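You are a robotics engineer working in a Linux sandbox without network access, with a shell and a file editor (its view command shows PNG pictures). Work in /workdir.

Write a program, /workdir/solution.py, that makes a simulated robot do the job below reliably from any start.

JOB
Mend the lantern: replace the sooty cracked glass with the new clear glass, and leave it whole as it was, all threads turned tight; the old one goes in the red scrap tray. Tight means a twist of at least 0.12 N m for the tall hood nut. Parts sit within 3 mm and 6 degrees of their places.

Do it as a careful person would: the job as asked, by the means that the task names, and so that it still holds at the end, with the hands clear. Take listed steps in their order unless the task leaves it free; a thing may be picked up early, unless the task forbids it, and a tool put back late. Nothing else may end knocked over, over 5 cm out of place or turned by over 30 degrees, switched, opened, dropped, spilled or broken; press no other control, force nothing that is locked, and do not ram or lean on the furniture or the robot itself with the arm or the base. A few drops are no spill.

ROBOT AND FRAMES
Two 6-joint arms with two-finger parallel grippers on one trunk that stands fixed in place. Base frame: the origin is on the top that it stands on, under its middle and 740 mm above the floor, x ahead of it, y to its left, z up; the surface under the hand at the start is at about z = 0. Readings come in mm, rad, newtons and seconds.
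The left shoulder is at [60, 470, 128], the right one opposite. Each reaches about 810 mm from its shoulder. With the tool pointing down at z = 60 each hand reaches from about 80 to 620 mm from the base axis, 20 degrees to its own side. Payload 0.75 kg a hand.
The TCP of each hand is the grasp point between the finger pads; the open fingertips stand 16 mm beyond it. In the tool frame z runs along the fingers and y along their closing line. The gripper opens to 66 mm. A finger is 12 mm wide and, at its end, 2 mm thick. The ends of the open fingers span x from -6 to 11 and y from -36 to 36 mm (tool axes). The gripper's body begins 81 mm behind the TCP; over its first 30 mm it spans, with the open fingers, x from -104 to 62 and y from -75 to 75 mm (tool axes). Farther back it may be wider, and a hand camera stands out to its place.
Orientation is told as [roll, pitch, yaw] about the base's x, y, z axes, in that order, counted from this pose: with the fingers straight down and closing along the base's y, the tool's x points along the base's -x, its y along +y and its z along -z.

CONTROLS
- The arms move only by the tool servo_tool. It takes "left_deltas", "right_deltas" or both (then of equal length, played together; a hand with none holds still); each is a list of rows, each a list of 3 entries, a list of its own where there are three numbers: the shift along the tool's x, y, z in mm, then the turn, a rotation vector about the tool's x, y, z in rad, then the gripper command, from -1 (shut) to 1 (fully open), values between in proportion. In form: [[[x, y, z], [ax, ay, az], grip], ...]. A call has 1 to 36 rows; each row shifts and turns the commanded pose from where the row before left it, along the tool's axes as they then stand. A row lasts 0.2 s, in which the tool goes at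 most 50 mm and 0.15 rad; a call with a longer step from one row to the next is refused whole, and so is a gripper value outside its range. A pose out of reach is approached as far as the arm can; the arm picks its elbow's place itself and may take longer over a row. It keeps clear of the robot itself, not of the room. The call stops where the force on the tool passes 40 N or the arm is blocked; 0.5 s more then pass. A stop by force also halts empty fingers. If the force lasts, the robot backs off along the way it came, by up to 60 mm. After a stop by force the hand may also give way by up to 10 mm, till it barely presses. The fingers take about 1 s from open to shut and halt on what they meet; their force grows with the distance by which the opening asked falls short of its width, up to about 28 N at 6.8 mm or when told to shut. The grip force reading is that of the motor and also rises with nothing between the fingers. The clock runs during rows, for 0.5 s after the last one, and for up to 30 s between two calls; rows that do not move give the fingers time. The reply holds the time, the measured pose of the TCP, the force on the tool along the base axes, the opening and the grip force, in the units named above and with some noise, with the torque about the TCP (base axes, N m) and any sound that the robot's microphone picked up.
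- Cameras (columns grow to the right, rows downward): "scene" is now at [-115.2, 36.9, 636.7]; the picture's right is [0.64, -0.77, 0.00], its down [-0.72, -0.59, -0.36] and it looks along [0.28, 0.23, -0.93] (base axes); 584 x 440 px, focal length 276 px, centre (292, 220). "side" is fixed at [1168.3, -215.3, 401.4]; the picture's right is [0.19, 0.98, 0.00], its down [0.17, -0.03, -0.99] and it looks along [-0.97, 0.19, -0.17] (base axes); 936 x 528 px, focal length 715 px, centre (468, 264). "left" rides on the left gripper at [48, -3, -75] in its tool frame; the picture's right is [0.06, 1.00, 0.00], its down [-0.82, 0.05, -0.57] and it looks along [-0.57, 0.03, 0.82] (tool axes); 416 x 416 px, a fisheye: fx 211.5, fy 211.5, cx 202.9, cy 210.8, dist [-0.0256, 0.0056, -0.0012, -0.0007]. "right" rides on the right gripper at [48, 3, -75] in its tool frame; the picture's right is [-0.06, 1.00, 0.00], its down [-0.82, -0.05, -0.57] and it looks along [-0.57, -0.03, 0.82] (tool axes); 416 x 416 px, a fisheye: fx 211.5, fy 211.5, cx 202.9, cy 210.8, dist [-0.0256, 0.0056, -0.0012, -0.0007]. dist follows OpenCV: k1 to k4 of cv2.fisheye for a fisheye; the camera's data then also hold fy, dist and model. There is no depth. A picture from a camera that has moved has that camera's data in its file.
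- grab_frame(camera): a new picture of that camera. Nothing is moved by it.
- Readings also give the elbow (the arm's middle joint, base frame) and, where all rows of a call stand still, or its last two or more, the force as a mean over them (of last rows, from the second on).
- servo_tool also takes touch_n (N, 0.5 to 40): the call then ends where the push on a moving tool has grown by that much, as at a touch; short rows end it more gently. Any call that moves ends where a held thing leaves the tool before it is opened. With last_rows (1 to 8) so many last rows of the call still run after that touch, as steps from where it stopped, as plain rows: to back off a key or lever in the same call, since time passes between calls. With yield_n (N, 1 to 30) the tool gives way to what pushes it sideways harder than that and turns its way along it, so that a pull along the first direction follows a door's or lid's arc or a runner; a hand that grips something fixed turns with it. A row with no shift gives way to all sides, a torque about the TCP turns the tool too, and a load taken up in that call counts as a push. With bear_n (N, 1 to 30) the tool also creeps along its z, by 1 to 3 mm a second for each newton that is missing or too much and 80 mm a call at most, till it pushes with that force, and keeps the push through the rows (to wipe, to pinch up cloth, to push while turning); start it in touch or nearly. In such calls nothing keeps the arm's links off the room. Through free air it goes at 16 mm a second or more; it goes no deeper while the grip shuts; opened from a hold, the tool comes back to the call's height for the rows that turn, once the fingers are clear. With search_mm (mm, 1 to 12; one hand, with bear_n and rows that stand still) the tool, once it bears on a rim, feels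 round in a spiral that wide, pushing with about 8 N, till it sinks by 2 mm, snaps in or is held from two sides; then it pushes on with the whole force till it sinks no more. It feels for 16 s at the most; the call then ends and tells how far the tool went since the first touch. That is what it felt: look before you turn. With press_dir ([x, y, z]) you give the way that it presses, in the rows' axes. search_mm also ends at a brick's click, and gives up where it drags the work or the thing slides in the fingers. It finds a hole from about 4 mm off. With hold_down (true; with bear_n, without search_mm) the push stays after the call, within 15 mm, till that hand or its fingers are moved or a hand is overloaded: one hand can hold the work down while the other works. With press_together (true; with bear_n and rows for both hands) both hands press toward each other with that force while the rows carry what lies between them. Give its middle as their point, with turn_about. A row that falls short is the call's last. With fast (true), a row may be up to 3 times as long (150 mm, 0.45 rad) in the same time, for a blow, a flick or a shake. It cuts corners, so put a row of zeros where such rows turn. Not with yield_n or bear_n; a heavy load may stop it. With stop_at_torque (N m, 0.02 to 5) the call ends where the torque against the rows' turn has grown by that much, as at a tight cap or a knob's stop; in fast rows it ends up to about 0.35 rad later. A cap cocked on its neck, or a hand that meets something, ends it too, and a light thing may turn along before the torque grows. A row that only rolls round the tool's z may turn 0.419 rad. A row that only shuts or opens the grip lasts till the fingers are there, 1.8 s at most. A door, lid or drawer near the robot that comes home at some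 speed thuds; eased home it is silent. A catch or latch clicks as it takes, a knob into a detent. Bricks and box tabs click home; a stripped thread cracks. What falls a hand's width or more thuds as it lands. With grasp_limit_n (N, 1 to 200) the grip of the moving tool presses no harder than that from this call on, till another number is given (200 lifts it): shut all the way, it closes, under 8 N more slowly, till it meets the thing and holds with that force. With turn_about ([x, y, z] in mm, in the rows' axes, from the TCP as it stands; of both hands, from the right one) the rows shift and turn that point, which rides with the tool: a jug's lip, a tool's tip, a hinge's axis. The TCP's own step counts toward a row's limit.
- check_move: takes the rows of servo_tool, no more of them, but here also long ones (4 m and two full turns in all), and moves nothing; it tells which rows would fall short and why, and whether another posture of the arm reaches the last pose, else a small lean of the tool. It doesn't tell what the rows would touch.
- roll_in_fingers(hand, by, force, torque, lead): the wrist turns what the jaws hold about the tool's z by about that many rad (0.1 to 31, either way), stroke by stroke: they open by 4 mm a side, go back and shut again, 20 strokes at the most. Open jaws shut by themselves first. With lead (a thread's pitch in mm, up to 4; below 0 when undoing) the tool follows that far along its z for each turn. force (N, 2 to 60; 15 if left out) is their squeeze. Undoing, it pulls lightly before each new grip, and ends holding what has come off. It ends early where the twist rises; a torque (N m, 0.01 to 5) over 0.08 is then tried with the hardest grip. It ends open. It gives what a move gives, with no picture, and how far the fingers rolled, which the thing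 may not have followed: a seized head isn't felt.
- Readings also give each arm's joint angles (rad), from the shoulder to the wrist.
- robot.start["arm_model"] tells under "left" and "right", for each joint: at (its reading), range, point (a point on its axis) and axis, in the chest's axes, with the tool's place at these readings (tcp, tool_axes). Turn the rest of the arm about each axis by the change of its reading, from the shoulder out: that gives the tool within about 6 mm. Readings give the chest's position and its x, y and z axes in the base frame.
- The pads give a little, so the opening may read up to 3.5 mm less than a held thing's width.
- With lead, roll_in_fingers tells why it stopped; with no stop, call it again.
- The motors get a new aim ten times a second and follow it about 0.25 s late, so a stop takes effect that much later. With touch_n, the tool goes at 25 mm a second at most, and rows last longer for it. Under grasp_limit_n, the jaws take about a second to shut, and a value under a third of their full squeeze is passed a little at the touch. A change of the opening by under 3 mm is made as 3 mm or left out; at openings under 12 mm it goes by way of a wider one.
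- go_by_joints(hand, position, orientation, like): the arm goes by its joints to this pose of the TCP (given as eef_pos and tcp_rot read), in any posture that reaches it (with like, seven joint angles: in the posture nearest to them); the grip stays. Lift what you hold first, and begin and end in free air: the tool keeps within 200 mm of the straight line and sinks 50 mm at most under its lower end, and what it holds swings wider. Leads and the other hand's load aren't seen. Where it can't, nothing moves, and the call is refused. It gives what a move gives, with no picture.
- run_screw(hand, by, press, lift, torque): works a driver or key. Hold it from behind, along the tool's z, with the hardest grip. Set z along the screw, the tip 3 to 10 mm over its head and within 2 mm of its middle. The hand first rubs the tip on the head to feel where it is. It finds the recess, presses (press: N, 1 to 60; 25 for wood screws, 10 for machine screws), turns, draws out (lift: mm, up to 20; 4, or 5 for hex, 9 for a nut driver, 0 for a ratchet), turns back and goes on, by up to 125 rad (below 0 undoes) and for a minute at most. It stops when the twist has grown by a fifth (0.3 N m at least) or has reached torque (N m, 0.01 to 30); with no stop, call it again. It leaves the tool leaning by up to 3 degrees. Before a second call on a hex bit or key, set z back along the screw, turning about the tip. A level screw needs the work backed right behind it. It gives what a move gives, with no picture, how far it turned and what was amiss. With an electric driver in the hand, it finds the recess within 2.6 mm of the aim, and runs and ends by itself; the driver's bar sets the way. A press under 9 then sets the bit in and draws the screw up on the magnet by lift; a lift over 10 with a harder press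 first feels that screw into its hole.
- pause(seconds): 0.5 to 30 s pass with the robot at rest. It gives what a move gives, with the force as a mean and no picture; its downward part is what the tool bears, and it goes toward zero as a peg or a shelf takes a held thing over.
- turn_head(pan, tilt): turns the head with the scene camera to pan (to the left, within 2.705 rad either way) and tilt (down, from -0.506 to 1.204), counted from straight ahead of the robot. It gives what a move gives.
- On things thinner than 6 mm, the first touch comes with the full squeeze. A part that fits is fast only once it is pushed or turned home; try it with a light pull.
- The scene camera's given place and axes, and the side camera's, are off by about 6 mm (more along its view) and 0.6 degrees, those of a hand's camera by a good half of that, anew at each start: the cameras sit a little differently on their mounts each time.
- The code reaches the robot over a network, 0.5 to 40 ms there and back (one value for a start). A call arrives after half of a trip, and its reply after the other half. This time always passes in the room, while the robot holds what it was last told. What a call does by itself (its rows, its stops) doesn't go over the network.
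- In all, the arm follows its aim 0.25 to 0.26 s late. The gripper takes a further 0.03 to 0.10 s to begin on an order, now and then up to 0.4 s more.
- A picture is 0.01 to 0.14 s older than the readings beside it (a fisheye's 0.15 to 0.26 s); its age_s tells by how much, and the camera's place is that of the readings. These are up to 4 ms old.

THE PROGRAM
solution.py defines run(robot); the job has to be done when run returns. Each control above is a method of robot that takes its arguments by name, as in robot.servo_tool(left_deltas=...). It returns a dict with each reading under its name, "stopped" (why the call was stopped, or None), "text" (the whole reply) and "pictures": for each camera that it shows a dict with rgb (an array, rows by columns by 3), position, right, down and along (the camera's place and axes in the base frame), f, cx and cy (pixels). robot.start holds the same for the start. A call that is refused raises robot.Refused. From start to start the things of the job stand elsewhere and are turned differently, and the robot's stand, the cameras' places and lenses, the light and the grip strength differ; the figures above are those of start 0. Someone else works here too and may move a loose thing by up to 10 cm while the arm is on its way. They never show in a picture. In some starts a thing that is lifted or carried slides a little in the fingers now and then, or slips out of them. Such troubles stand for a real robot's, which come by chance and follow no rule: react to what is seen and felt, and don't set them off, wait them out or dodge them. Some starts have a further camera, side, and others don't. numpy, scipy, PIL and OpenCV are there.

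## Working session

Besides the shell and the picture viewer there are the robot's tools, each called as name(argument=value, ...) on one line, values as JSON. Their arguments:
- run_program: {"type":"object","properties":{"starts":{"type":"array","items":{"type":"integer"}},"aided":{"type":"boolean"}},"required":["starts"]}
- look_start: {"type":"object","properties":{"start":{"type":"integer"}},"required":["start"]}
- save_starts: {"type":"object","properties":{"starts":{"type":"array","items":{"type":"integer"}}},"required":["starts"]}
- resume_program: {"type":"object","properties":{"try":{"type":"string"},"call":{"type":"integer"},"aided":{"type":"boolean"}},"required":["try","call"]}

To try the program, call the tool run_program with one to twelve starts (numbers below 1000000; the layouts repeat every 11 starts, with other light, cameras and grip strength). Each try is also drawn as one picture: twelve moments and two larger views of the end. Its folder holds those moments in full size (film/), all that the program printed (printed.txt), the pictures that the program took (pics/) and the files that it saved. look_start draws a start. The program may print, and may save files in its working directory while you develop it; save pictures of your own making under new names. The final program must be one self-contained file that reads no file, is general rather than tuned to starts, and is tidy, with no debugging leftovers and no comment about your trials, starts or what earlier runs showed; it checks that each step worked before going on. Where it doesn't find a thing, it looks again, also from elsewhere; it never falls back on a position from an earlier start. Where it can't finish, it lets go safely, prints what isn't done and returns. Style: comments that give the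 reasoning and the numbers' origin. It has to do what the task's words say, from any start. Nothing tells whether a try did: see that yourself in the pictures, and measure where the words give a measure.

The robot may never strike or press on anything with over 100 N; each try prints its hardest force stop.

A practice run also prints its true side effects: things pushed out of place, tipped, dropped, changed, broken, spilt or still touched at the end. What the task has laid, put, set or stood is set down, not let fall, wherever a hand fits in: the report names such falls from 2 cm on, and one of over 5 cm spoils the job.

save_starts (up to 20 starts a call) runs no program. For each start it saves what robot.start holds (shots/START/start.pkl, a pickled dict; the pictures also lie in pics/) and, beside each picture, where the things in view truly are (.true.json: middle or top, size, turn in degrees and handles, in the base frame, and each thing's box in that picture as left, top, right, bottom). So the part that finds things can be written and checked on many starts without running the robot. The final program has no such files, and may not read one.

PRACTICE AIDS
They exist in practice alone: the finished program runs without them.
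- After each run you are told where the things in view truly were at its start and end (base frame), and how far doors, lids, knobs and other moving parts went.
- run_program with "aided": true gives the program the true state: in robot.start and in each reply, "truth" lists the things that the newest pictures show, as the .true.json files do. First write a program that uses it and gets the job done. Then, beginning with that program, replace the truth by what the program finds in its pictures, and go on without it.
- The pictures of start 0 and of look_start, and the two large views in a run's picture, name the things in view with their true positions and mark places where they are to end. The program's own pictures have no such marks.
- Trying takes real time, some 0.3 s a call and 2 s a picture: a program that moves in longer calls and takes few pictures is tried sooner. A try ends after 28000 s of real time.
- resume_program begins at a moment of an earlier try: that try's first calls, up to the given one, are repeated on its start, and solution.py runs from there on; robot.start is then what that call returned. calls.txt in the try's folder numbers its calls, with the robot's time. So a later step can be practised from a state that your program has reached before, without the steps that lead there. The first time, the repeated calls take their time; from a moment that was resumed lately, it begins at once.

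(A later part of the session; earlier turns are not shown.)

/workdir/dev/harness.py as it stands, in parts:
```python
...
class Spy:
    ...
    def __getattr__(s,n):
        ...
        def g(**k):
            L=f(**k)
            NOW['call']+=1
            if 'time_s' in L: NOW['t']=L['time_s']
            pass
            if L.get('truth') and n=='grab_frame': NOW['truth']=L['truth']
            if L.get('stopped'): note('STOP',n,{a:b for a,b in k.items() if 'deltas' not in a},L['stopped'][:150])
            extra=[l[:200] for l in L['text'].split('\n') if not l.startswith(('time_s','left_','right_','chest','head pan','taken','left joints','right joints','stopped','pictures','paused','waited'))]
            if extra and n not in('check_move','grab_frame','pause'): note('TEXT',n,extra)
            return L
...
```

```bash
cd /workdir/runs; for s in 34 38 39 40 42 43; do echo == $s;  grep -n -E 'SLIP|found|STOP|TEXT|TIGHT|Trouble:' 017_start$s/log.txt | cut -c1-200; done
```

```text
== 34
427:<run_path>.Trouble: the thread of the first nut does not take
== 38
224:<run_path>.Trouble: a place is out of the left arm's reach
== 39
114:[266 345s p39] STOP servo_tool {} stopped in row 3 (right hand): the held thing left the tool; the commanded pose is now the measured one
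115:[266 345s p39] SLIP second nut [ 53.1 -85.1 226. ]
349:    raise Trouble("the %s is not to be found" % thing.name)
350:<run_path>.Trouble: the first nut is not to be found
== 40
170:[432 557s p59] STOP servo_tool {} stopped in row 1 (left hand): the force on the tool passed its limit at 41 N (the readings are from after the stop); the commanded pose is now the mea
171:[432 557s p59] TEXT servo_tool ['stops so far: 1, the hardest at 41 N']
172:[433 558s p59] TEXT servo_tool ['stops so far: 1, the hardest at 41 N']
174:[434 559s p59] TEXT servo_tool ['stops so far: 1, the hardest at 41 N']
175:[435 561s p59] TEXT servo_tool ['stops so far: 1, the hardest at 41 N']
177:[436 563s p59] TEXT servo_tool ['stops so far: 1, the hardest at 41 N']
181:[439 571s p60] TEXT servo_tool ['stops so far: 1, the hardest at 41 N']
182:[440 572s p60] TEXT servo_tool ['stops so far: 1, the hardest at 41 N']
184:[443 574s p61] TEXT servo_tool ['stops so far: 1, the hardest at 41 N']
185:[444 576s p61] TEXT servo_tool ['stops so far: 1, the hardest at 41 N']
186:[445 577s p61] TEXT servo_tool ['stops so far: 1, the hardest at 41 N']
187:[446 578s p61] TEXT servo_tool ['stops so far: 1, the hardest at 41 N']
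188:[447 579s p61] TEXT servo_tool ['stops so far: 1, the hardest at 41 N']
190:[448 582s p61] TEXT servo_tool ['stops so far: 1, the hardest at 41 N']
192:[451 588s p62] TEXT servo_tool ['stops so far: 1, the hardest at 41 N']
195:[454 590s p63] TEXT servo_tool ['stops so far: 1, the hardest at 41 N']
196:[455 591s p63] TEXT servo_tool ['stops so far: 1, the hardest at 41 N']
197:[456 592s p63] TEXT servo_tool ['stops so far: 1, the hardest at 41 N']
198:[457 595s p63] TEXT servo_tool ['stops so far: 1, the hardest at 41 N']
201:[460 598s p64] TEXT servo_tool ['stops so far: 1, the hardest at 41 N']
202:[461 599s p64] TEXT servo_tool ['stops so far: 1, the hardest at 41 N']
203:[462 600s p64] TEXT servo_tool ['stops so far: 1, the hardest at 41 N']
204:[463 600s p64] TEXT servo_tool ['stops so far: 1, the hardest at 41 N']
205:[464 601s p64] TEXT servo_tool ['stops so far: 1, the hardest at 41 N']
206:[465 602s p64] TEXT servo_tool ['stops so far: 1, the hardest at 41 N']
207:[466 603s p64] TEXT servo_tool ['stops so far: 1, the hardest at 41 N']
208:[467 603s p64] TEXT servo_tool ['stops so far: 1, the hardest at 41 N']
209:[468 604s p64] TEXT servo_tool ['stops so far: 1, the hardest at 41 N']
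210:[469 605s p64] TEXT servo_tool ['stops so far: 1, the hardest at 41 N']
212:[470 606s p64] TEXT servo_tool ['stops so far: 1, the hardest at 41 N']
213:[471 606s p64] TEXT servo_tool ['stops so far: 1, the hardest at 41 N']
214:[472 607s p64] TEXT servo_tool ['stops so far: 1, the hardest at 41 N']
215:[473 608s p64] TEXT servo_tool ['stops so far: 1, the hardest at 41 N']
216:[474 608s p64] TEXT servo_tool ['stops so far: 1, the hardest at 41 N']
219:[475 609s p64] TEXT servo_tool ['stops so far: 1, the hardest at 41 N']
220:[476 612s p64] TEXT servo_tool ['stops so far: 1, the hardest at 41 N']
223:[479 618s p65] TEXT servo_tool ['stops so far: 1, the hardest at 41 N']
226:[482 624s p66] TEXT servo_tool ['stops so far: 1, the hardest at 41 N']
232:[485 632s p67] TEXT servo_tool ['stops so far: 1, the hardest at 41 N']
235:[488 634s p68] TEXT servo_tool ['stops so far: 1, the hardest at 41 N']
236:[489 636s p68] TEXT servo_tool ['stops so far: 1, the hardest at 41 N']
238:[492 638s p69] TEXT servo_tool ['stops so far: 1, the hardest at 41 N']
239:[493 638s p69] TEXT servo_tool ['stops so far: 1, the hardest at 41 N']
240:[494 640s p69] TEXT servo_tool ['stops so far: 1, the hardest at 41 N']
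241:[495 641s p69] TEXT servo_tool ['stops so far: 1, the hardest at 41 N']
242:[496 642s p69] TEXT servo_tool ['stops so far: 1, the hardest at 41 N']
243:[497 642s p69] TEXT servo_tool ['stops so far: 1, the hardest at 41 N']
244:[498 643s p69] TEXT servo_tool ['stops so far: 1, the hardest at 41 N']
245:[499 644s p69] TEXT servo_tool ['stops so far: 1, the hardest at 41 N']
247:[500 647s p69] TEXT servo_tool ['stops so far: 1, the hardest at 41 N']
249:[503 653s p70] TEXT servo_tool ['stops so far: 1, the hardest at 41 N']
252:[506 656s p71] TEXT servo_tool ['stops so far: 1, the hardest at 41 N']
253:[507 656s p71] TEXT servo_tool ['stops so far: 1, the hardest at 41 N']
254:[508 657s p71] TEXT servo_tool ['stops so far: 1, the hardest at 41 N']
255:[509 658s p71] TEXT servo_tool ['stops so far: 1, the hardest at 41 N']
256:[510 658s p71] TEXT servo_tool ['stops so far: 1, the hardest at 41 N']
257:[511 659s p71] TEXT servo_tool ['stops so far: 1, the hardest at 41 N']
258:[512 660s p71] TEXT servo_tool ['stops so far: 1, the hardest at 41 N']
259:[513 661s p71] TEXT servo_tool ['stops so far: 1, the hardest at 41 N']
260:[514 661s p71] TEXT servo_tool ['stops so far: 1, the hardest at 41 N']
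262:[515 662s p71] TEXT servo_tool ['stops so far: 1, the hardest at 41 N']
263:[516 663s p71] TEXT servo_tool ['stops so far: 1, the hardest at 41 N']
264:[517 664s p71] TEXT servo_tool ['stops so far: 1, the hardest at 41 N']
265:[518 664s p71] TEXT servo_tool ['stops so far: 1, the hardest at 41 N']
266:[519 665s p71] TEXT servo_tool ['stops so far: 1, the hardest at 41 N']
267:[520 666s p71] TEXT servo_tool ['stops so far: 1, the hardest at 41 N']
268:[521 666s p71] TEXT servo_tool ['stops so far: 1, the hardest at 41 N']
269:[522 667s p71] TEXT servo_tool ['stops so far: 1, the hardest at 41 N']
270:[523 668s p71] TEXT servo_tool ['stops so far: 1, the hardest at 41 N']
271:[524 669s p71] TEXT servo_tool ['stops so far: 1, the hardest at 41 N']
272:[525 670s p71] TEXT servo_tool ['stops so far: 1, the hardest at 41 N']
273:[526 670s p71] TEXT servo_tool ['stops so far: 1, the hardest at 41 N']
274:[527 671s p71] TEXT servo_tool ['stops so far: 1, the hardest at 41 N']
275:[528 672s p71] TEXT servo_tool ['stops so far: 1, the hardest at 41 N']
278:[529 673s p71] TEXT servo_tool ['stops so far: 1, the hardest at 41 N']
279:[530 674s p71] TEXT servo_tool ['stops so far: 1, the hardest at 41 N']
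285:[533 680s p72] TEXT servo_tool ['stops so far: 1, the hardest at 41 N']
288:[536 682s p73] TEXT servo_tool ['stops so far: 1, the hardest at 41 N']
289:[537 683s p73] TEXT servo_tool ['stops so far: 1, the hardest at 41 N']
291:[540 685s p74] TEXT servo_tool ['stops so far: 1, the hardest at 41 N']
292:[541 686s p74] TEXT servo_tool ['stops so far: 1, the hardest at 41 N']
293:[542 687s p74] TEXT servo_tool ['stops so far: 1, the hardest at 41 N']
294:[543 688s p74] TEXT servo_tool ['stops so far: 1, the hardest at 41 N']
295:[544 689s p74] TEXT servo_tool ['stops so far: 1, the hardest at 41 N']
296:[545 690s p74] TEXT servo_tool ['stops so far: 1, the hardest at 41 N']
298:[546 693s p74] TEXT servo_tool ['stops so far: 1, the hardest at 41 N']
300:[549 698s p75] TEXT servo_tool ['stops so far: 1, the hardest at 41 N']
303:[552 701s p76] TEXT servo_tool ['stops so far: 1, the hardest at 41 N']
304:[553 702s p76] TEXT servo_tool ['stops so far: 1, the hardest at 41 N']
305:[554 702s p76] TEXT servo_tool ['stops so far: 1, the hardest at 41 N']
306:[555 703s p76] TEXT servo_tool ['stops so far: 1, the hardest at 41 N']
307:[556 704s p76] TEXT servo_tool ['stops so far: 1, the hardest at 41 N']
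308:[557 705s p76] TEXT servo_tool ['stops so far: 1, the hardest at 41 N']
310:[558 705s p76] TEXT servo_tool ['stops so far: 1, the hardest at 41 N']
311:[559 706s p76] TEXT servo_tool ['stops so far: 1, the hardest at 41 N']
312:[560 707s p76] TEXT servo_tool ['stops so far: 1, the hardest at 41 N']
313:[561 708s p76] TEXT servo_tool ['stops so far: 1, the hardest at 41 N']
314:[562 708s p76] TEXT servo_tool ['stops so far: 1, the hardest at 41 N']
315:[563 709s p76] TEXT servo_tool ['stops so far: 1, the hardest at 41 N']
316:[564 710s p76] TEXT servo_tool ['stops so far: 1, the hardest at 41 N']
317:[565 710s p76] TEXT servo_tool ['stops so far: 1, the hardest at 41 N']
318:[566 711s p76] TEXT servo_tool ['stops so far: 1, the hardest at 41 N']
321:[567 712s p76] TEXT servo_tool ['stops so far: 1, the hardest at 41 N']
322:[568 714s p76] TEXT servo_tool ['stops so far: 1, the hardest at 41 N']
327:[571 718s p77] TEXT servo_tool ['stops so far: 1, the hardest at 41 N']
330:[574 721s p78] TEXT servo_tool ['stops so far: 1, the hardest at 41 N']
331:[575 722s p78] TEXT servo_tool ['stops so far: 1, the hardest at 41 N']
333:[578 724s p79] TEXT servo_tool ['stops so far: 1, the hardest at 41 N']
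334:[579 725s p79] TEXT servo_tool ['stops so far: 1, the hardest at 41 N']
335:[580 726s p79] TEXT servo_tool ['stops so far: 1, the hardest at 41 N']
336:[581 728s p79] TEXT servo_tool ['stops so far: 1, the hardest at 41 N']
337:[582 728s p79] TEXT servo_tool ['stops so far: 1, the hardest at 41 N']
338:[583 730s p79] TEXT servo_tool ['stops so far: 1, the hardest at 41 N']
340:[584 732s p79] TEXT servo_tool ['stops so far: 1, the hardest at 41 N']
342:[587 740s p80] TEXT servo_tool ['stops so far: 1, the hardest at 41 N']
345:[590 743s p81] TEXT servo_tool ['stops so far: 1, the hardest at 41 N']
346:[591 743s p81] TEXT servo_tool ['stops so far: 1, the hardest at 41 N']
347:[592 744s p81] TEXT servo_tool ['stops so far: 1, the hardest at 41 N']
348:[593 745s p81] TEXT servo_tool ['stops so far: 1, the hardest at 41 N']
349:[594 746s p81] TEXT servo_tool ['stops so far: 1, the hardest at 41 N']
350:[595 746s p81] TEXT servo_tool ['stops so far: 1, the hardest at 41 N']
351:[596 747s p81] TEXT servo_tool ['stops so far: 1, the hardest at 41 N']
353:[597 748s p81] TEXT servo_tool ['stops so far: 1, the hardest at 41 N']
354:[598 748s p81] TEXT servo_tool ['stops so far: 1, the hardest at 41 N']
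355:[599 750s p81] TEXT servo_tool ['stops so far: 1, the hardest at 41 N']
356:[600 750s p81] TEXT servo_tool ['stops so far: 1, the hardest at 41 N']
357:[601 751s p81] TEXT servo_tool ['stops so far: 1, the hardest at 41 N']
358:[602 752s p81] TEXT servo_tool ['stops so far: 1, the hardest at 41 N']
359:[603 753s p81] TEXT servo_tool ['stops so far: 1, the hardest at 41 N']
360:[604 753s p81] TEXT servo_tool ['stops so far: 1, the hardest at 41 N']
365:[607 758s p82] TEXT servo_tool ['stops so far: 1, the hardest at 41 N']
368:[610 760s p83] TEXT servo_tool ['stops so far: 1, the hardest at 41 N']
369:[611 762s p83] TEXT servo_tool ['stops so far: 1, the hardest at 41 N']
372:[614 764s p84] TEXT servo_tool ['stops so far: 1, the hardest at 41 N']
374:[615 765s p84] TEXT servo_tool ['stops so far: 1, the hardest at 41 N']
375:[616 769s p84] TEXT servo_tool ['stops so far: 1, the hardest at 41 N']
378:[619 771s p85] TEXT servo_tool ['stops so far: 1, the hardest at 41 N']
379:[620 772s p85] TEXT servo_tool ['stops so far: 1, the hardest at 41 N']
381:[621 776s p85] TEXT servo_tool ['stops so far: 1, the hardest at 41 N']
382:[624 778s p85] TEXT servo_tool ['stops so far: 1, the hardest at 41 N']
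383:[625 782s p85] TEXT servo_tool ['stops so far: 1, the hardest at 41 N']
386:[628 784s p86] TEXT servo_tool ['stops so far: 1, the hardest at 41 N']
387:[629 784s p86] TEXT servo_tool ['stops so far: 1, the hardest at 41 N']
388:[630 785s p86] TEXT servo_tool ['stops so far: 1, the hardest at 41 N']
389:[631 787s p86] TEXT servo_tool ['stops so far: 1, the hardest at 41 N']
391:[632 790s p86] TEXT servo_tool ['stops so far: 1, the hardest at 41 N']
392:[635 793s p86] TEXT servo_tool ['stops so far: 1, the hardest at 41 N']
393:[636 796s p86] TEXT servo_tool ['stops so far: 1, the hardest at 41 N']
396:[639 799s p87] TEXT servo_tool ['stops so far: 1, the hardest at 41 N']
398:[640 803s p87] TEXT servo_tool ['stops so far: 1, the hardest at 41 N']
399:[643 806s p87] TEXT servo_tool ['stops so far: 1, the hardest at 41 N']
400:[644 809s p87] TEXT servo_tool ['stops so far: 1, the hardest at 41 N']
403:[647 811s p88] TEXT servo_tool ['stops so far: 1, the hardest at 41 N']
404:[648 812s p88] TEXT servo_tool ['stops so far: 1, the hardest at 41 N']
405:[649 813s p88] TEXT servo_tool ['stops so far: 1, the hardest at 41 N']
406:[650 814s p88] TEXT servo_tool ['stops so far: 1, the hardest at 41 N']
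407:[651 815s p88] TEXT servo_tool ['stops so far: 1, the hardest at 41 N']
409:[652 816s p88] TEXT servo_tool ['stops so far: 1, the hardest at 41 N']
410:[653 816s p88] TEXT servo_tool ['stops so far: 1, the hardest at 41 N']
412:[654 817s p88] TEXT servo_tool ['stops so far: 1, the hardest at 41 N']
414:[655 818s p88] TEXT servo_tool ['stops so far: 1, the hardest at 41 N']
416:[656 819s p88] TEXT servo_tool ['stops so far: 1, the hardest at 41 N']
418:[657 819s p88] TEXT servo_tool ['stops so far: 1, the hardest at 41 N']
420:[658 820s p88] TEXT servo_tool ['stops so far: 1, the hardest at 41 N']
422:[664 826s p88] TEXT servo_tool ['stops so far: 1, the hardest at 41 N']
424:[665 827s p88] TEXT servo_tool ['stops so far: 1, the hardest at 41 N']
426:[666 827s p88] TEXT servo_tool ['stops so far: 1, the hardest at 41 N']
428:[672 833s p88] TEXT servo_tool ['stops so far: 1, the hardest at 41 N']
430:[673 834s p88] TEXT servo_tool ['stops so far: 1, the hardest at 41 N']
432:[674 835s p88] TEXT servo_tool ['stops so far: 1, the hardest at 41 N']
434:[675 835s p88] TEXT servo_tool ['stops so far: 1, the hardest at 41 N']
436:[676 836s p88] TEXT servo_tool ['stops so far: 1, the hardest at 41 N']
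438:[677 837s p88] TEXT servo_tool ['stops so far: 1, the hardest at 41 N']
440:[678 838s p88] TEXT servo_tool ['stops so far: 1, the hardest at 41 N']
442:[679 838s p88] TEXT servo_tool ['stops so far: 1, the hardest at 41 N']
444:[680 839s p88] TEXT servo_tool ['stops so far: 1, the hardest at 41 N']
446:[681 840s p88] TEXT servo_tool ['stops so far: 1, the hardest at 41 N']
447:[682 843s p88] TEXT servo_tool ['stops so far: 1, the hardest at 41 N']
450:[685 845s p89] TEXT servo_tool ['stops so far: 1, the hardest at 41 N']
451:[686 846s p89] TEXT servo_tool ['stops so far: 1, the hardest at 41 N']
452:[687 848s p89] TEXT servo_tool ['stops so far: 1, the hardest at 41 N']
454:[688 848s p89] TEXT servo_tool ['stops so far: 1, the hardest at 41 N']
455:[689 849s p89] TEXT servo_tool ['stops so far: 1, the hardest at 41 N']
457:[690 850s p89] TEXT servo_tool ['stops so far: 1, the hardest at 41 N']
459:[691 850s p89] TEXT servo_tool ['stops so far: 1, the hardest at 41 N']
461:[692 851s p89] TEXT servo_tool ['stops so far: 1, the hardest at 41 N']
463:[693 852s p89] TEXT servo_tool ['stops so far: 1, the hardest at 41 N']
465:[694 853s p89] TEXT servo_tool ['stops so far: 1, the hardest at 41 N']
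467:[695 853s p89] TEXT servo_tool ['stops so far: 1, the hardest at 41 N']
469:[701 859s p89] TEXT servo_tool ['stops so far: 1, the hardest at 41 N']
471:[702 860s p89] TEXT servo_tool ['stops so far: 1, the hardest at 41 N']
473:[703 861s p89] TEXT servo_tool ['stops so far: 1, the hardest at 41 N']
475:[704 861s p89] TEXT servo_tool ['stops so far: 1, the hardest at 41 N']
477:[710 867s p89] TEXT servo_tool ['stops so far: 1, the hardest at 41 N']
479:[711 868s p89] TEXT servo_tool ['stops so far: 1, the hardest at 41 N']
481:[712 869s p89] TEXT servo_tool ['stops so far: 1, the hardest at 41 N']
483:[713 869s p89] TEXT servo_tool ['stops so far: 1, the hardest at 41 N']
485:[714 870s p89] TEXT servo_tool ['stops so far: 1, the hardest at 41 N']
487:[715 871s p89] TEXT servo_tool ['stops so far: 1, the hardest at 41 N']
489:[716 872s p89] TEXT servo_tool ['stops so far: 1, the hardest at 41 N']
491:[717 873s p89] TEXT servo_tool ['stops so far: 1, the hardest at 41 N']
492:[718 876s p89] TEXT servo_tool ['stops so far: 1, the hardest at 41 N']
495:[721 878s p90] TEXT servo_tool ['stops so far: 1, the hardest at 41 N']
496:[722 879s p90] TEXT servo_tool ['stops so far: 1, the hardest at 41 N']
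497:[723 880s p90] TEXT servo_tool ['stops so far: 1, the hardest at 41 N']
498:[724 880s p90] TEXT servo_tool ['stops so far: 1, the hardest at 41 N']
499:[725 881s p90] TEXT servo_tool ['stops so far: 1, the hardest at 41 N']
500:[726 882s p90] TEXT servo_tool ['stops so far: 1, the hardest at 41 N']
502:[727 883s p90] TEXT servo_tool ['stops so far: 1, the hardest at 41 N']
503:[728 884s p90] TEXT servo_tool ['stops so far: 1, the hardest at 41 N']
505:[729 885s p90] TEXT servo_tool ['stops so far: 1, the hardest at 41 N']
507:[730 885s p90] TEXT servo_tool ['stops so far: 1, the hardest at 41 N']
509:[731 886s p90] TEXT servo_tool ['stops so far: 1, the hardest at 41 N']
511:[732 887s p90] TEXT servo_tool ['stops so far: 1, the hardest at 41 N']
513:[733 888s p90] TEXT servo_tool ['stops so far: 1, the hardest at 41 N']
515:[734 888s p90] TEXT servo_tool ['stops so far: 1, the hardest at 41 N']
517:[735 889s p90] TEXT servo_tool ['stops so far: 1, the hardest at 41 N']
519:[736 890s p90] TEXT servo_tool ['stops so far: 1, the hardest at 41 N']
521:[737 891s p90] TEXT servo_tool ['stops so far: 1, the hardest at 41 N']
523:[738 891s p90] TEXT servo_tool ['stops so far: 1, the hardest at 41 N']
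525:[739 892s p90] TEXT servo_tool ['stops so far: 1, the hardest at 41 N']
527:[745 898s p90] TEXT servo_tool ['stops so far: 1, the hardest at 41 N']
529:[746 899s p90] TEXT servo_tool ['stops so far: 1, the hardest at 41 N']
531:[747 899s p90] TEXT servo_tool ['stops so far: 1, the hardest at 41 N']
533:[748 900s p90] TEXT servo_tool ['stops so far: 1, the hardest at 41 N']
535:[749 901s p90] TEXT servo_tool ['stops so far: 1, the hardest at 41 N']
537:[750 902s p90] TEXT servo_tool ['stops so far: 1, the hardest at 41 N']
539:[751 903s p90] TEXT servo_tool ['stops so far: 1, the hardest at 41 N']
540:[752 906s p90] TEXT servo_tool ['stops so far: 1, the hardest at 41 N']
543:[755 908s p91] TEXT servo_tool ['stops so far: 1, the hardest at 41 N']
544:[756 910s p91] TEXT servo_tool ['stops so far: 1, the hardest at 41 N']
546:[757 910s p91] TEXT servo_tool ['stops so far: 1, the hardest at 41 N']
547:[758 911s p91] TEXT servo_tool ['stops so far: 1, the hardest at 41 N']
549:[764 917s p91] TEXT servo_tool ['stops so far: 1, the hardest at 41 N']
551:[770 923s p91] TEXT servo_tool ['stops so far: 1, the hardest at 41 N']
553:[776 928s p91] TEXT servo_tool ['stops so far: 1, the hardest at 41 N']
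555:[782 934s p91] TEXT servo_tool ['stops so far: 1, the hardest at 41 N']
557:[788 940s p91] TEXT servo_tool ['stops so far: 1, the hardest at 41 N']
558:[789 942s p91] TEXT servo_tool ['stops so far: 1, the hardest at 41 N']
559:[790 947s p91] TEXT servo_tool ['stops so far: 1, the hardest at 41 N']
562:[792 948s p92] TIGHT first nut -0.14 T(28,131,172 y145 t0) T(169,127,30 y-77 t0) T(9,179,149 y113 t0)
564:[793 951s p92] TEXT servo_tool ['stops so far: 1, the hardest at 41 N']
567:[796 953s p93] TEXT servo_tool ['stops so far: 1, the hardest at 41 N']
568:[797 955s p93] TEXT servo_tool ['stops so far: 1, the hardest at 41 N']
570:[800 957s p94] TEXT servo_tool ['stops so far: 1, the hardest at 41 N']
571:[801 958s p94] TEXT servo_tool ['stops so far: 1, the hardest at 41 N']
572:[802 959s p94] TEXT servo_tool ['stops so far: 1, the hardest at 41 N']
573:[803 961s p94] TEXT servo_tool ['stops so far: 1, the hardest at 41 N']
575:[804 963s p94] TEXT servo_tool ['stops so far: 1, the hardest at 41 N']
577:[807 972s p95] TEXT servo_tool ['stops so far: 1, the hardest at 41 N']
580:[810 974s p96] TEXT servo_tool ['stops so far: 1, the hardest at 41 N']
581:[811 975s p96] TEXT servo_tool ['stops so far: 1, the hardest at 41 N']
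582:[812 976s p96] TEXT servo_tool ['stops so far: 1, the hardest at 41 N']
583:[813 977s p96] TEXT servo_tool ['stops so far: 1, the hardest at 41 N']
585:[814 978s p96] TEXT servo_tool ['stops so far: 1, the hardest at 41 N']
586:[815 978s p96] TEXT servo_tool ['stops so far: 1, the hardest at 41 N']
587:[816 979s p96] TEXT servo_tool ['stops so far: 1, the hardest at 41 N']
588:[817 980s p96] TEXT servo_tool ['stops so far: 1, the hardest at 41 N']
589:[818 980s p96] TEXT servo_tool ['stops so far: 1, the hardest at 41 N']
590:[819 981s p96] TEXT servo_tool ['stops so far: 1, the hardest at 41 N']
591:[820 982s p96] TEXT servo_tool ['stops so far: 1, the hardest at 41 N']
596:[823 987s p97] TEXT servo_tool ['stops so far: 1, the hardest at 41 N']
599:[826 989s p98] TEXT servo_tool ['stops so far: 1, the hardest at 41 N']
600:[827 990s p98] TEXT servo_tool ['stops so far: 1, the hardest at 41 N']
603:[830 993s p99] TEXT servo_tool ['stops so far: 1, the hardest at 41 N']
605:[831 994s p99] TEXT servo_tool ['stops so far: 1, the hardest at 41 N']
606:[832 997s p99] TEXT servo_tool ['stops so far: 1, the hardest at 41 N']
609:[835 999s p100] TEXT servo_tool ['stops so far: 1, the hardest at 41 N']
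610:[836 1001s p100] TEXT servo_tool ['stops so far: 1, the hardest at 41 N']
612:[837 1005s p100] TEXT servo_tool ['stops so far: 1, the hardest at 41 N']
613:[840 1008s p100] TEXT servo_tool ['stops so far: 1, the hardest at 41 N']
614:[841 1011s p100] TEXT servo_tool ['stops so far: 1, the hardest at 41 N']
617:[844 1013s p101] TEXT servo_tool ['stops so far: 1, the hardest at 41 N']
618:[845 1014s p101] TEXT servo_tool ['stops so far: 1, the hardest at 41 N']
620:[846 1018s p101] TEXT servo_tool ['stops so far: 1, the hardest at 41 N']
621:[849 1021s p101] TEXT servo_tool ['stops so far: 1, the hardest at 41 N']
622:[850 1025s p101] TEXT servo_tool ['stops so far: 1, the hardest at 41 N']
625:[853 1027s p102] TEXT servo_tool ['stops so far: 1, the hardest at 41 N']
626:[854 1027s p102] TEXT servo_tool ['stops so far: 1, the hardest at 41 N']
627:[855 1028s p102] TEXT servo_tool ['stops so far: 1, the hardest at 41 N']
628:[856 1030s p102] TEXT servo_tool ['stops so far: 1, the hardest at 41 N']
630:[857 1033s p102] TEXT servo_tool ['stops so far: 1, the hardest at 41 N']
631:[860 1036s p102] TEXT servo_tool ['stops so far: 1, the hardest at 41 N']
632:[861 1039s p102] TEXT servo_tool ['stops so far: 1, the hardest at 41 N']
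635:[864 1041s p103] TEXT servo_tool ['stops so far: 1, the hardest at 41 N']
636:[865 1042s p103] TEXT servo_tool ['stops so far: 1, the hardest at 41 N']
637:[866 1043s p103] TEXT servo_tool ['stops so far: 1, the hardest at 41 N']
638:[867 1044s p103] TEXT servo_tool ['stops so far: 1, the hardest at 41 N']
639:[868 1045s p103] TEXT servo_tool ['stops so far: 1, the hardest at 41 N']
641:[869 1049s p103] TEXT servo_tool ['stops so far: 1, the hardest at 41 N']
642:[872 1052s p103] TEXT servo_tool ['stops so far: 1, the hardest at 41 N']
643:[873 1055s p103] TEXT servo_tool ['stops so far: 1, the hardest at 41 N']
646:[876 1057s p104] TEXT servo_tool ['stops so far: 1, the hardest at 41 N']
647:[877 1058s p104] TEXT servo_tool ['stops so far: 1, the hardest at 41 N']
649:[878 1062s p104] TEXT servo_tool ['stops so far: 1, the hardest at 41 N']
650:[881 1065s p104] TEXT servo_tool ['stops so far: 1, the hardest at 41 N']
651:[882 1068s p104] TEXT servo_tool ['stops so far: 1, the hardest at 41 N']
654:[885 1070s p105] TEXT servo_tool ['stops so far: 1, the hardest at 41 N']
655:[886 1072s p105] TEXT servo_tool ['stops so far: 1, the hardest at 41 N']
657:[887 1075s p105] TEXT servo_tool ['stops so far: 1, the hardest at 41 N']
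658:[890 1078s p105] TEXT servo_tool ['stops so far: 1, the hardest at 41 N']
659:[891 1081s p105] TEXT servo_tool ['stops so far: 1, the hardest at 41 N']
662:[894 1083s p106] TEXT servo_tool ['stops so far: 1, the hardest at 41 N']
663:[895 1085s p106] TEXT servo_tool ['stops so far: 1, the hardest at 41 N']
665:[896 1086s p106] TEXT servo_tool ['stops so far: 1, the hardest at 41 N']
666:[897 1086s p106] TEXT servo_tool ['stops so far: 1, the hardest at 41 N']
668:[903 1092s p106] TEXT servo_tool ['stops so far: 1, the hardest at 41 N']
670:[909 1098s p106] TEXT servo_tool ['stops so far: 1, the hardest at 41 N']
672:[915 1104s p106] TEXT servo_tool ['stops so far: 1, the hardest at 41 N']
674:[921 1110s p106] TEXT servo_tool ['stops so far: 1, the hardest at 41 N']
676:[927 1115s p106] TEXT servo_tool ['stops so far: 1, the hardest at 41 N']
678:[933 1122s p106] TEXT servo_tool ['stops so far: 1, the hardest at 41 N']
679:[934 1123s p106] TEXT servo_tool ['stops so far: 1, the hardest at 41 N']
680:[935 1128s p106] TEXT servo_tool ['stops so far: 1, the hardest at 41 N']
683:[937 1129s p107] TIGHT second nut 1.00 T(24,132,172 y144 t0) T(-13,229,172 y0 t0) T(7,181,149 y111 t0)
685:[938 1136s p107] TEXT servo_tool ['stops so far: 1, the hardest at 41 N']
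== 42
59:[133 192s p20] STOP servo_tool {} stopped in row 36 (left hand): the held thing left the tool; the commanded pose is now the measured one
60:[133 192s p20] TEXT servo_tool ['heard: thud']
61:[133 192s p20] SLIP first nut [ 29.1 175.8 104.1]
63:[138 198s p21] found first nut [ 30.7 178.6  31.5] T(36,175,30 y-22 t0) T(139,92,172 y127 t0)
98:[220 314s p33] STOP servo_tool {} stopped in row 8 (left hand): the held thing left the tool; the commanded pose is now the measured one
99:[220 314s p33] SLIP second nut [203.4 123.8 192.9]
158:    raise Trouble("the %s is not to be found" % thing.name)
159:<run_path>.Trouble: the second nut is not to be found
== 43
235:<run_path>.Trouble: a place is out of the left arm's reach
```

```bash
cd /workdir; sed -i "s/'paused','waited'))\]/'paused','waited','stops so far'))]/" dev/harness.py; cd runs; sed -n '108,135p' 017_start39/log.txt | cut -c1-200; echo ...; grep -n -E 'STEP|left ' 017_start39/log.txt | cut -c1-170 | tail -14; sed -n '296,312p' 017_start39/log.txt | cut -c1-170; echo == 42;  sed -n '94,112p' 017_start42/log.txt | cut -c1-200
```

```text
[254 331s p37]   own second nut 0.89 81 [ 0.1  0.   5.5 -0.1  0.   0. ]
[257 334s p37] gripped second nut miss 0.12 rise 5.52 w 20.00 T(54,-76,176 y-42 t0) T(-274,-189,30 y156 t0) T(59,-127,149 y-83 t0)
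[260 337s p38]   held second nut 0.76 51 [-2.9 -0.7 -0.2  0.1  0.2 -0. ] 20.00
[260 337s p38] held rise 5.76 0.97 87 149.20 2.03 T(53,-72,177 y138 t0) T(-274,-189,30 y156 t0)
[264 341s p39]   held second nut 0.74 50 [ 0.6  0.2 -0.1 -0.4  2.3 -0. ] 20.00
[264 341s p39] held rise 8.28 0.87 114 151.21 3.09 T(53,-76,182 y139 t2) T(-274,-189,30 y156 t0)
[266 345s p39] STOP servo_tool {} stopped in row 3 (right hand): the held thing left the tool; the commanded pose is now the measured one
[266 345s p39] SLIP second nut [ 53.1 -85.1 226. ]
[271 352s p40] near lantern 0.71 229 [-9.2  0.5 -0.8  0.7  1.9  3.4] [  59.7 -117.   147.8]
[271 352s p40]   own second nut 0.76 92 [-1.1  0.1  3.1  0.  -0.1  0. ]
[274 354s p41] near lantern 0.87 227 [-0.9  0.1  0.9 -0.7 -1.3  0.3] [  59.6 -116.1  148.8]
[274 354s p41]   own second nut 0.84 92 [ 0.1  0.   3.   0.1  0.1 -0. ]
[278 361s p42] near lantern 0.61 242 [ 1.1 -0.2  0.9 -1.3  0.3  0.5] [  59.6 -117.2  149.7]
[278 361s p42]   own second nut 0.82 82 [-0.4 -0.1  4.2  0.2 -0.1  0. ]
[288 369s p43] near lantern 0.74 232 [ 0.2  0.3 -0.6  0.8 -0.4 -0.7] [  59.9 -117.3  149. ]
[288 369s p43]   own second nut 0.92 83 [-0.3 -0.1  4.8  0.1 -0.1  0. ]
[291 372s p43] gripped second nut miss 0.36 rise 4.75 w 20.00 T(50,-67,176 y138 t0) T(-274,-189,30 y156 t0) T(58,-118,149 y-80 t0)
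[294 375s p44]   held second nut 0.78 51 [-0.1  0.1 -1.  -0.1  0.2 -0. ] 20.00
[294 375s p44] held rise 4.85 0.85 136 148.33 0.77 T(50,-67,177 y-119 t0) T(-274,-189,30 y156 t0)
[298 379s p45]   held second nut 0.76 51 [ 0.1 -0.1 -4.3  0.   0.4  0. ] 20.00
[298 379s p45] held rise 4.74 0.83 138 149.73 1.08 T(50,-67,179 y-118 t1) T(-274,-189,30 y156 t0)
[303 384s p46] near lantern 0.74 238 [-3.2  0.2 -0.3  0.5 -0.1 -0.3] [  59.5 -114.1  148.7]
[303 384s p46]   own second nut 0.84 82 [-0.3 -0.1  5.5 -0.  -0.1  0. ]
[307 388s p46] gripped second nut miss 0.44 rise 5.53 w 21.30 T(50,-64,177 y-118 t0) T(-274,-189,30 y156 t0) T(58,-115,149 y-80 t0)
[310 391s p47]   held second nut 0.82 51 [ 0.8  0.4 -1.3 -0.3  0.3  0. ] 20.80
[310 391s p47] held rise 4.36 0.83 133 148.74 0.74 T(50,-64,177 y-20 t0) T(-274,-189,30 y156 t0)
[313 393s p48]   held second nut 0.86 50 [ 0.1 -0.2 -0.2  1.4  1.3  0. ] 20.80
[313 393s p48] held rise 11.07 0.85 137 148.71 0.72 T(50,-66,184 y-21 t2) T(-274,-189,30 y156 t0)
...
157:[371 465s p55] STEP 5 take off the collar real 1048 cpu 19
171:[405 505s p60] left collar [-211.5 -319.1   16.9] 0.00 T(-213,-317,19 y-30 t0) T(57,-115,149 y-80 t0)
172:[405 505s p60] STEP 6 put the old glass in the tray real 1116 cpu 20
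173:[405 505s p60] bring old glass left tray
206:[451 604s p74] bring old glass left tray
218:[467 641s p79] bring old glass left tray
235:[512 710s p86] left old glass [ 92.8 280.6  74.7] 0.00 T(90,277,74 y-81 t0) T(57,-115,149 y-80 t0)
236:[512 710s p86] STEP 7 put on the new glass real 1427 cpu 64
277:[616 856s p101] left new glass [  58.7 -115.8  134.3] -0.00 T(59,-116,136 y55 t0) T(57,-115,149 y-80 t0)
278:[616 856s p101] STEP 8 put on the collar real 1658 cpu 87
302:[701 942s p108] left collar [  59.1 -114.2  155.2] -0.00 T(59,-115,155 y-80 t0) T(57,-115,149 y-80 t0)
303:[701 942s p108] STEP 9 put on the hood real 1803 cpu 91
317:[743 989s p113] left hood [  59.2 -112.6  168.4] 0.00 T(59,-114,168 y-80 t0) T(57,-115,149 y-80 t0)
318:[743 989s p113] STEP 10 put on the first nut real 1879 cpu 93
[679 923s p107] near lantern 0.61 147 [ 0.5  1.1  2.4  0.4 -0.3 -1.7] [  59.3 -114.2  149.2]
[685 930s p107]   steered [  0.2   0.2 -14.3] [-0.1  0.   0.3]
[697 938s p107]   trace -0.9 -0.3 -23.2 1 | -0.8 0.2 -19.8 -2 | -0.3 0.1 -18.0 2 | 0.8 -0.3 -15.5 1 | 0.2 0.2 -14.3 1 | -1.0 0.2 -14.1 1 | -1.0 -0.2 -12.5 2 | -0.1 -0.5 -
[697 938s p107] lowered -1.0 p [  58.9 -110.9  155.1] tilt [  2.5 -16.3] roll -0.18 F [ 0.7 -2.3  1.8] tw -0.009 w 37.40 10.10
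[701 942s p108] near lantern 0.71 357 [-0.1 -0.1  0.3 -0.1  0.2 -0. ] [  59.1 -114.2  149.4]
[701 942s p108]   own collar 0.79 263 [ 0.  -0.  -0.2  0.1  0.3 -0. ]
[701 942s p108] left collar [  59.1 -114.2  155.2] -0.00 T(59,-115,155 y-80 t0) T(57,-115,149 y-80 t0)
[701 942s p108] STEP 9 put on the hood real 1803 cpu 91
[701 942s p108] bring hood right lantern
[704 948s p109] near hood 0.89 165 [-0.  -0.2 -0.1 -0.  -0.3 -0.3] [-141.7 -119.2   27.3]
[704 948s p109] grip hood 0.18 -3.14 0.00
[708 951s p110] near hood 0.95 157 [ 0.2  0.6  0.  -0.1  0.2  0.3] [-141.1 -119.1   27.3]
[718 961s p110] shut p [-140.8 -119.2   19.9] tilt [ 0.6 -0.7] roll -0.01 F [0.1 0.  1.7] tw -0.012 w 49.70 14.20
[721 964s p111]   held hood 0.92 141 [-0.  -0.  -0.1  0.1  0.3  0.1] 49.70
[724 972s p112]   held hood 0.92 141 [ 0.2 -0.  -0.2  0.   0.2  0.3] 49.70
[724 972s p112] near lantern 0.81 190 [-0.4  0.1 -0.1 -0.4  0.4 -0.3] [  59.2 -113.8  149.3]
[730 978s p112]   steered [-0.   0.3 -9.6] [ 0.7  0.1 -0.2]
== 42
[214 304s p32]   held second nut 0.89 53 [ 0.5  0.3  0.8 -0.5  0.2 -0. ] 21.40
[214 304s p32] held rise 4.42 0.89 115 149.33 0.58 T(36,175,30 y-22 t0) T(138,91,177 y170 t0)
[218 308s p33]   held second nut 0.85 53 [-0.4  0.4 -0.9  0.2  0.5 -0. ] 21.40
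[218 308s p33] held rise 9.42 0.87 123 149.51 0.51 T(36,175,30 y-22 t0) T(137,92,183 y171 t0)
[220 314s p33] STOP servo_tool {} stopped in row 8 (left hand): the held thing left the tool; the commanded pose is now the measured one
[220 314s p33] SLIP second nut [203.4 123.8 192.9]
[225 322s p34] near second nut 0.33 83 [-2.   6.7 -0.   0.  -0.  -0. ] [210.2 125.5  30. ]
[225 322s p34] far second nut 0.62 26 0.32 [163.9  99.9  30.3] 9.04 T(36,175,30 y-22 t0) T(181,107,172 y152 t0)
[228 324s p35] near second nut 0.43 86 [ 2.6 -3.7  0.  -0.  -0.   0. ] [199.6 121.4  30. ]
[228 324s p35] far second nut 0.43 49 0.53 [191.7  -9.9  28.5] 15.43 T(36,175,30 y-22 t0) T(181,107,172 y152 t0)
[231 328s p36] near second nut 0.43 75 [ 0.3 -6.2 -0.  -0.  -0.   0. ] [197.2 123.8  30. ]
[231 328s p36] far second nut 0.00 0 0.00 [325.4  73.9  30.7] 5.47 T(36,175,30 y-22 t0) T(181,107,172 y152 t0)
[234 334s p37] near second nut 0.24 75 [ 0.9  5.6 -0.   0.1  0.  -0. ] [209.  122.7  30. ]
[234 334s p37] far second nut 0.42 60 1.00 [193.6  91.5  26.3] 11.42 T(36,175,30 y-22 t0) T(181,107,172 y152 t0)
[237 338s p38] near second nut 0.18 61 [ 6.6  1.4  0.  -0.   0.  -0. ] [204.5 117.1  30. ]
[237 338s p38] far second nut 0.28 74 1.00 [145.8 117.8  27.7] 20.04 T(36,175,30 y-22 t0) T(181,107,172 y152 t0)
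[240 343s p39] near second nut 0.00 0 [-2. -5. -0.  0.  0. -0.] [198.5 126.   30. ]
[240 343s p39] far second nut 0.08 51 0.60 [271.  235.7  29.9] 0.62 T(36,175,30 y-22 t0) T(181,107,172 y152 t0)
[243 346s p40] near second nut 0.00 0 [-2. -5. -0. -0. -0.  0.] [198.5 126.   30. ]
```

```bash
cd /workdir/runs; sed -n '318,336p' 017_start39/log.txt | cut -c1-170; echo; sed -n '172,204p' 017_start39/log.txt | cut -c1-170
```

```text
[743 989s p113] STEP 10 put on the first nut real 1879 cpu 93
[746 996s p114] near first nut 0.91 75 [-0.3  0.5  0.2  0.2 -0.4  1.1] [-272.9 -190.9   26.3]
[746 996s p114] grip first nut 0.05 0.00 0.00
[750 1000s p115] near first nut 0.93 83 [ 0.2 -0.   0.2 -0.2  0.4 -0.3] [-273.  -190.8   26.5]
[758 1009s p115] shut p [-271.9 -192.4   26.9] tilt [ 0.6 -0.2] roll -0.00 F [-5.7  5.  -1.8] tw 0.011 w 0.00 7.70
[763 1014s p116] near first nut 0.00 77 [ 4.   1.   3.5 -0.  -0.3  0. ] [-276.7 -189.    30. ]
[763 1014s p116] far first nut 0.28 86 1.00 [-310.  -173.3   30.7] 0.26 T(335,-412,30 y-33 t0) T(-324,-160,30 y-53 t180)
[766 1018s p117] near first nut 0.00 86 [-1.   0.   3.5 -0.  -0.3  0. ] [-272.2 -191.4   30. ]
[766 1018s p117] far first nut 0.38 93 1.00 [-313.2 -170.    26.9] 0.27 T(335,-412,30 y-33 t0) T(-324,-160,30 y-53 t180)
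[769 1021s p118] near first nut 0.00 74 [-3.   3.   3.5 -0.  -0.3  0. ] [-272.6 -195.    30. ]
[769 1021s p118] far first nut 0.64 77 1.00 [-320.3 -168.1   26.1] 0.17 T(335,-412,30 y-33 t0) T(-324,-160,30 y-53 t180)
[772 1026s p119] near first nut 0.00 74 [-5.   2.   3.5 -0.  -0.3  0. ] [-270.5 -195.6   30. ]
[772 1026s p119] far first nut 0.50 78 1.00 [-317.8 -163.3   26.3] 0.52 T(335,-412,30 y-33 t0) T(-324,-160,30 y-53 t180)
[775 1030s p120] near first nut 0.00 64 [-4.   3.   3.5 -0.  -0.3  0. ] [-271.9 -195.7   30. ]
[775 1030s p120] far first nut 0.44 63 1.00 [-321.7 -164.1   29.1] 0.31 T(335,-412,30 y-33 t0) T(-324,-160,30 y-53 t180)
[778 1035s p121] near first nut 0.00 0 [-2.  -5.   3.5 -0.  -0.3  0. ] [-268.2 -188.3   30. ]
[778 1035s p121] far first nut 0.00 44 0.52 [-268.  -322.8   30. ] 0.00 T(335,-412,30 y-33 t0) T(-324,-160,30 y-53 t180)
[781 1038s p122] near first nut 0.00 0 [-2.  -5.   3.5 -0.  -0.3  0. ] [-268.2 -188.3   30. ]
[781 1038s p122] far first nut 0.00 47 0.55 [-195.2 -209.8   30. ] 0.00 T(335,-412,30 y-33 t0) T(-324,-160,30 y-53 t180)

[405 505s p60] STEP 6 put the old glass in the tray real 1116 cpu 20
[405 505s p60] bring old glass left tray
[411 525s p60]   fingers 0.97 0.956153 [-1.4  1.2  1. ]
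[411 525s p61] sight tray 0.96 160 [ 6.2 15.3  2.6  4.1 -0.9  3.1]
[411 525s p61]   cal 0.39 [ 0.7  0.2  0.3 -4.1 -0.2  0. ] [-1.4  1.2  1. ] [ 97. 284.  25.]
[414 530s p61]   fingers 0.97 0.9246468 [-1.7  1.2  1. ]
[414 530s p62] sight tray 0.97 160 [ 2.4  2.2 -0.7 -0.4 -0.1  0.4]
[414 530s p62]   cal 2.58 [ 0.2  0.1  0.3 -3.2 -0.3 -2. ] [-1.5  1.2  1. ] [ 92.5 283.9  25. ]
[417 536s p62]   fingers 0.97 0.96804297 [-1.5  1.1  1.1]
[417 536s p63] sight tray 1.00 160 [-0.5 -0.   0.1  0.6 -0.2  0. ]
[417 536s p63]   cal 2.06 [ 0.3  0.1  0.4 -3.5 -0.3 -1.8] [-1.5  1.2  1. ] [ 93.6 283.4  25. ]
[420 542s p64] sight tray 0.99 160 [ 0.8  0.3 -0.3  0.4  0.4 -0.2]
[420 542s p64]   cal 1.68 [ 0.3  0.2  0.2 -3.6 -0.2 -1.8] [-1.5  1.1  1. ] [ 93.9 284.1  25. ]
[423 548s p65] sight tray 1.00 156 [-0.4  0.9  0.1 -0.1  0.3  0. ]
[423 548s p65]   cal 2.06 [ 0.3  0.2  0.3 -3.6 -0.2 -1.7] [-1.5  1.1  1. ] [ 93.6 283.8  25. ]
[426 554s p66] sight tray 0.98 160 [ 0.3 -0.6 -0.2  0.9  0.1  0.2]
[426 554s p66]   cal 2.55 [ 0.3  0.3  0.4 -3.6 -0.2 -1.9] [-1.5  1.1  1. ] [ 93.9 283.9  25. ]
[429 558s p67] near tray 0.99 137 [ 0.1  0.8  0.1  0.   0.1 -0.2] [ 93.1 283.6  25. ]
[432 565s p68] near lantern 0.55 360 [ 0.7  7.1  3.4  0.9 -0.5  3.2] [  66.4 -112.5  152.3]
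[432 565s p68] far lantern 0.58 351 1.00 [  68.6 -110.9  150.4] 2.03 T(57,-115,149 y-80 t0)
[435 570s p69] near lantern 0.45 363 [ 2.2  6.6  2.2  1.7 -0.  -0.1] [  66.1 -114.   151.1]
[435 570s p69] far lantern 0.57 364 1.00 [  69.3 -113.5  151.8] 0.24 T(57,-115,149 y-80 t0)
[438 576s p70] near lantern 0.54 336 [ 0.3  7.4  1.1  0.8 -0.4  3.5] [  66.6 -112.   150. ]
[438 576s p70] far lantern 0.53 346 0.95 [  67.7 -113.2  150.1] 0.68 T(57,-115,149 y-80 t0)
[441 582s p71] near lantern 0.57 238 [2.3 7.2 0.4 0.6 0.6 1.6] [  66.7 -114.   149.3]
[441 582s p71] far lantern 0.56 241 0.66 [  68.8 -114.8  145.8] 0.62 T(57,-115,149 y-80 t0)
[444 588s p72] near lantern 0.47 330 [ 4.3  9.2  1.  -0.3  0.2  3. ] [  69.1 -115.7  149.9]
[444 588s p72] far lantern 0.52 292 0.79 [  71.6 -114.7  149.2] 2.15 T(57,-115,149 y-80 t0)
[447 597s p73] near lantern 0.49 308 [ 1.3  6.4  1.4  1.3  0.6 -1.9] [  65.7 -113.2  150.3]
[447 597s p73] far lantern 0.65 272 0.76 [  69.3 -110.6  150.7] 1.09 T(57,-115,149 y-80 t0)
[447 597s p73]   own old glass 0.74 118 [ 0.   0.  -0.3  0.1  0.4  0. ]
[447 597s p73] grip old glass 4.14 0.00 0.40
[451 604s p74] near lantern 0.56 354 [-0.3 -0.6  0.7  0.7 -0.1  3.9] [  68.7 -110.5  151.5]
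```

```bash
cd /workdir/dev; cat show.py lib.py t17.py; python3 show.py 017_39 4 0.8 0 114-121 2>&1 | tail -3
```

```text
# usage: show.py run cols scale crop(x0,y0,x1,y1 or -) n n n ...
import sys,pickle,glob,numpy as np,cv2
sys.path.insert(0,'/workdir/dev');from mont import mont
run=glob.glob('/workdir/runs/'+sys.argv[1]+'*')[0] if not sys.argv[1].count('_') else '/workdir/runs/'+sys.argv[1].replace('_','_start')
cols,k=int(sys.argv[2]),float(sys.argv[3]);cr=[0,0,416,416] if sys.argv[4]=='-' else list(map(int,sys.argv[4].split(',')))
ns=[]
for a in sys.argv[5:]: ns+=list(range(int(a.split('-')[0]),int(a.split('-')[-1])+1))
ims=[]
for n in ns:
    r=pickle.load(open(f'{run}/pic{n:03d}.pkl','rb'))['rgb'][cr[1]:cr[3],cr[0]:cr[2]]
    ims.append(cv2.resize((255*(r/255)**0.8).astype(np.uint8),None,fx=k,fy=k,interpolation=cv2.INTER_CUBIC if k>1 else cv2.INTER_AREA))
mont(ims,cols,'/workdir/dev/m.png',ns)
import sys,glob,pickle,numpy as np,cv2
sys.path.insert(0,'/workdir/dev')
exec("".join(l for f in sorted(glob.glob("/workdir/src/*.py")) for l in open(f) if not l.rstrip().endswith("#D")))
from mont import mont,plot
from PIL import Image
np.set_printoptions(precision=2,suppress=True,linewidth=200)
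def rundir(run): return glob.glob('/workdir/runs/'+run+'*')[0] if '_' not in run else '/workdir/runs/'+run.replace('_','_start')
def load(run,n):
    d=pickle.load(open(f'{rundir(run)}/pic{n:03d}.pkl','rb'));T=d['pose']
    if d['side']=='scene': p=Picture(dict(rgb=d['rgb'],right=T[:3,0],down=T[:3,1],along=T[:3,2],position=T[:3,3],f=d['f'],cx=292,cy=220))
    else: p=Picture(dict(rgb=d['rgb'],right=T[:3,0],down=T[:3,1],along=T[:3,2],position=T[:3,3],f=211.5,cx=202.9,cy=210.8,dist=[-0.0256,0.0056,-0.0012,-0.0007]))
    p.clear=np.unpackbits(d['clear'])[:p.clear.size].reshape(p.clear.shape).astype(np.float32);p.d=d
    return p
def tr(p,name): return [t for t in p.d['truth'] or [] if name in t['name']]
def draw(p,items,k=3,crop=None,gam=0.8):
    """items: (shape, pose in camera frame, colour)"""
    im=cv2.resize((255*(p.rgb/255)**gam).astype(np.uint8),None,fx=k,fy=k,interpolation=cv2.INTER_CUBIC);al=[]
    for sh,T,c in items:
        P=sh.in_sight(T)[0] if isinstance(sh,Shape) else sh
        uv=p.project(apply(T,P));al.append(uv)
        for u in uv[p.sees(uv)]: cv2.circle(im,tuple(np.round(((u+.5)*k-.5)*16).astype(int)),14,c,-1,cv2.LINE_AA,4)
    if crop is None: return im
    if np.isscalar(crop):
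        al=np.vstack(al);m=(al.min(0)+al.max(0))/2;m=np.clip(m,crop/2,np.array(p.rgb.shape[1::-1])-crop/2).astype(int);crop=[m[0]-crop//2,m[1]-crop//2,m[0]+crop//2,m[1]+crop//2]
    return im[int(crop[1]*k):int(crop[3]*k),int(crop[0]*k):int(crop[2]*k)]
def profile(pics,poses,rs,zs,at=(0,0)):
    a=np.linspace(0,2*np.pi,120,endpoint=False);R,Z=np.meshgrid(rs,zs)
    P=np.stack([at[0]+R[...,None]*np.cos(a),at[1]+R[...,None]*np.sin(a),Z[...,None]+0*a],-1);t=np.stack([-np.sin(a),np.cos(a),0*a],-1);tot=0
    for p,T in zip(pics,poses):
        uv=p.pixels(apply(T,P));al=p.pixels(apply(T,P+.1*t))-uv;al/=norm(al)[...,None]
        s=cv2.GaussianBlur(p.rgb,(0,0),.6);du,dv=(p.sample(uv,cv2.Sobel(s,cv2.CV_32F,*d,scale=1/8)) for d in((1,0),(0,1)))
        g=norm(du*al[...,1:]-dv*al[...,:1])-norm(du*al[...,:1]+dv*al[...,1:]);tot=tot+(p.sees(uv)*g/(np.abs(g)+10)).mean(-1)
    return tot/len(pics)
def peaks(m,rs,zs,n=10):
    from scipy.ndimage import maximum_filter
    i,j=np.nonzero(m==maximum_filter(m,(13,7)));o=np.argsort(-m[i,j])[:n]
    return [(round(float(rs[j[k]]),2),round(float(zs[i[k]]),2),round(float(m[i[k],j[k]]),2)) for k in o]
from lib import *
import os
class R: 
    def __init__(s,st): s.start=st
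def job(run,step,n=None):
    st=pickle.load(open('/workdir/shots/0/start.pkl','rb'))
    j=Job(R(st))
    d=pickle.load(open(rundir(run)+'/state%02d.pkl'%step,'rb'))
    for t,x in zip(j.room.things,d['things']): t.__dict__.update(x)
    for a,x in zip(j.arms,d['arms']):
        a.cal.__dict__.update(x.pop('cal'));a.__dict__.update(x);a.load=None
        if a.side==d['main']: j.main=a
    j.room.fixed,j.room.bare=d['fixed'],d['bare']
    if n:
        p=load(run,n);a=[a for a in j.arms if a.side==p.d['side']][0];a.q=p.d['q'];a.width=p.d['width'];a.grasp=p.d['grasp']
        for t in j.room.things:
            t.pose,t.mounted,t.rise,t.rest=p.d['things'][t.name]
            if t.name==p.d['load']: a.load=t
    return j
if __name__=='__main__':
    n=len(glob.glob(rundir('014_0')+'/pic*.pkl'));step=len(glob.glob(rundir('014_0')+'/state*.pkl'))-1
    j=job('014_0',step,n);a=j.main;print(a.load.name,a.tool[:3,3],a.q)
    p=j.parking(a,a.load);print(p)
    for dz in (0,10,20,40,80): print(dz,j.room.gaps(a,[a.cal.readings_for(moved(a.tool,dz*UP))]),a.reaches(moved(a.tool,dz*UP)),a.cal.readings_for(moved(a.tool,dz*UP)))
    r=pickle.load(open(f'{run}/pic{n:03d}.pkl','rb'))['rgb'][cr[1]:cr[3],cr[0]:cr[2]]
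                                                             ~~^^^
IndexError: list index out of range
```

```bash
cd /workdir/dev; python3 show.py 017_39 4 0.8 - 114-118 68 70 73
```

```text
(no output)
```

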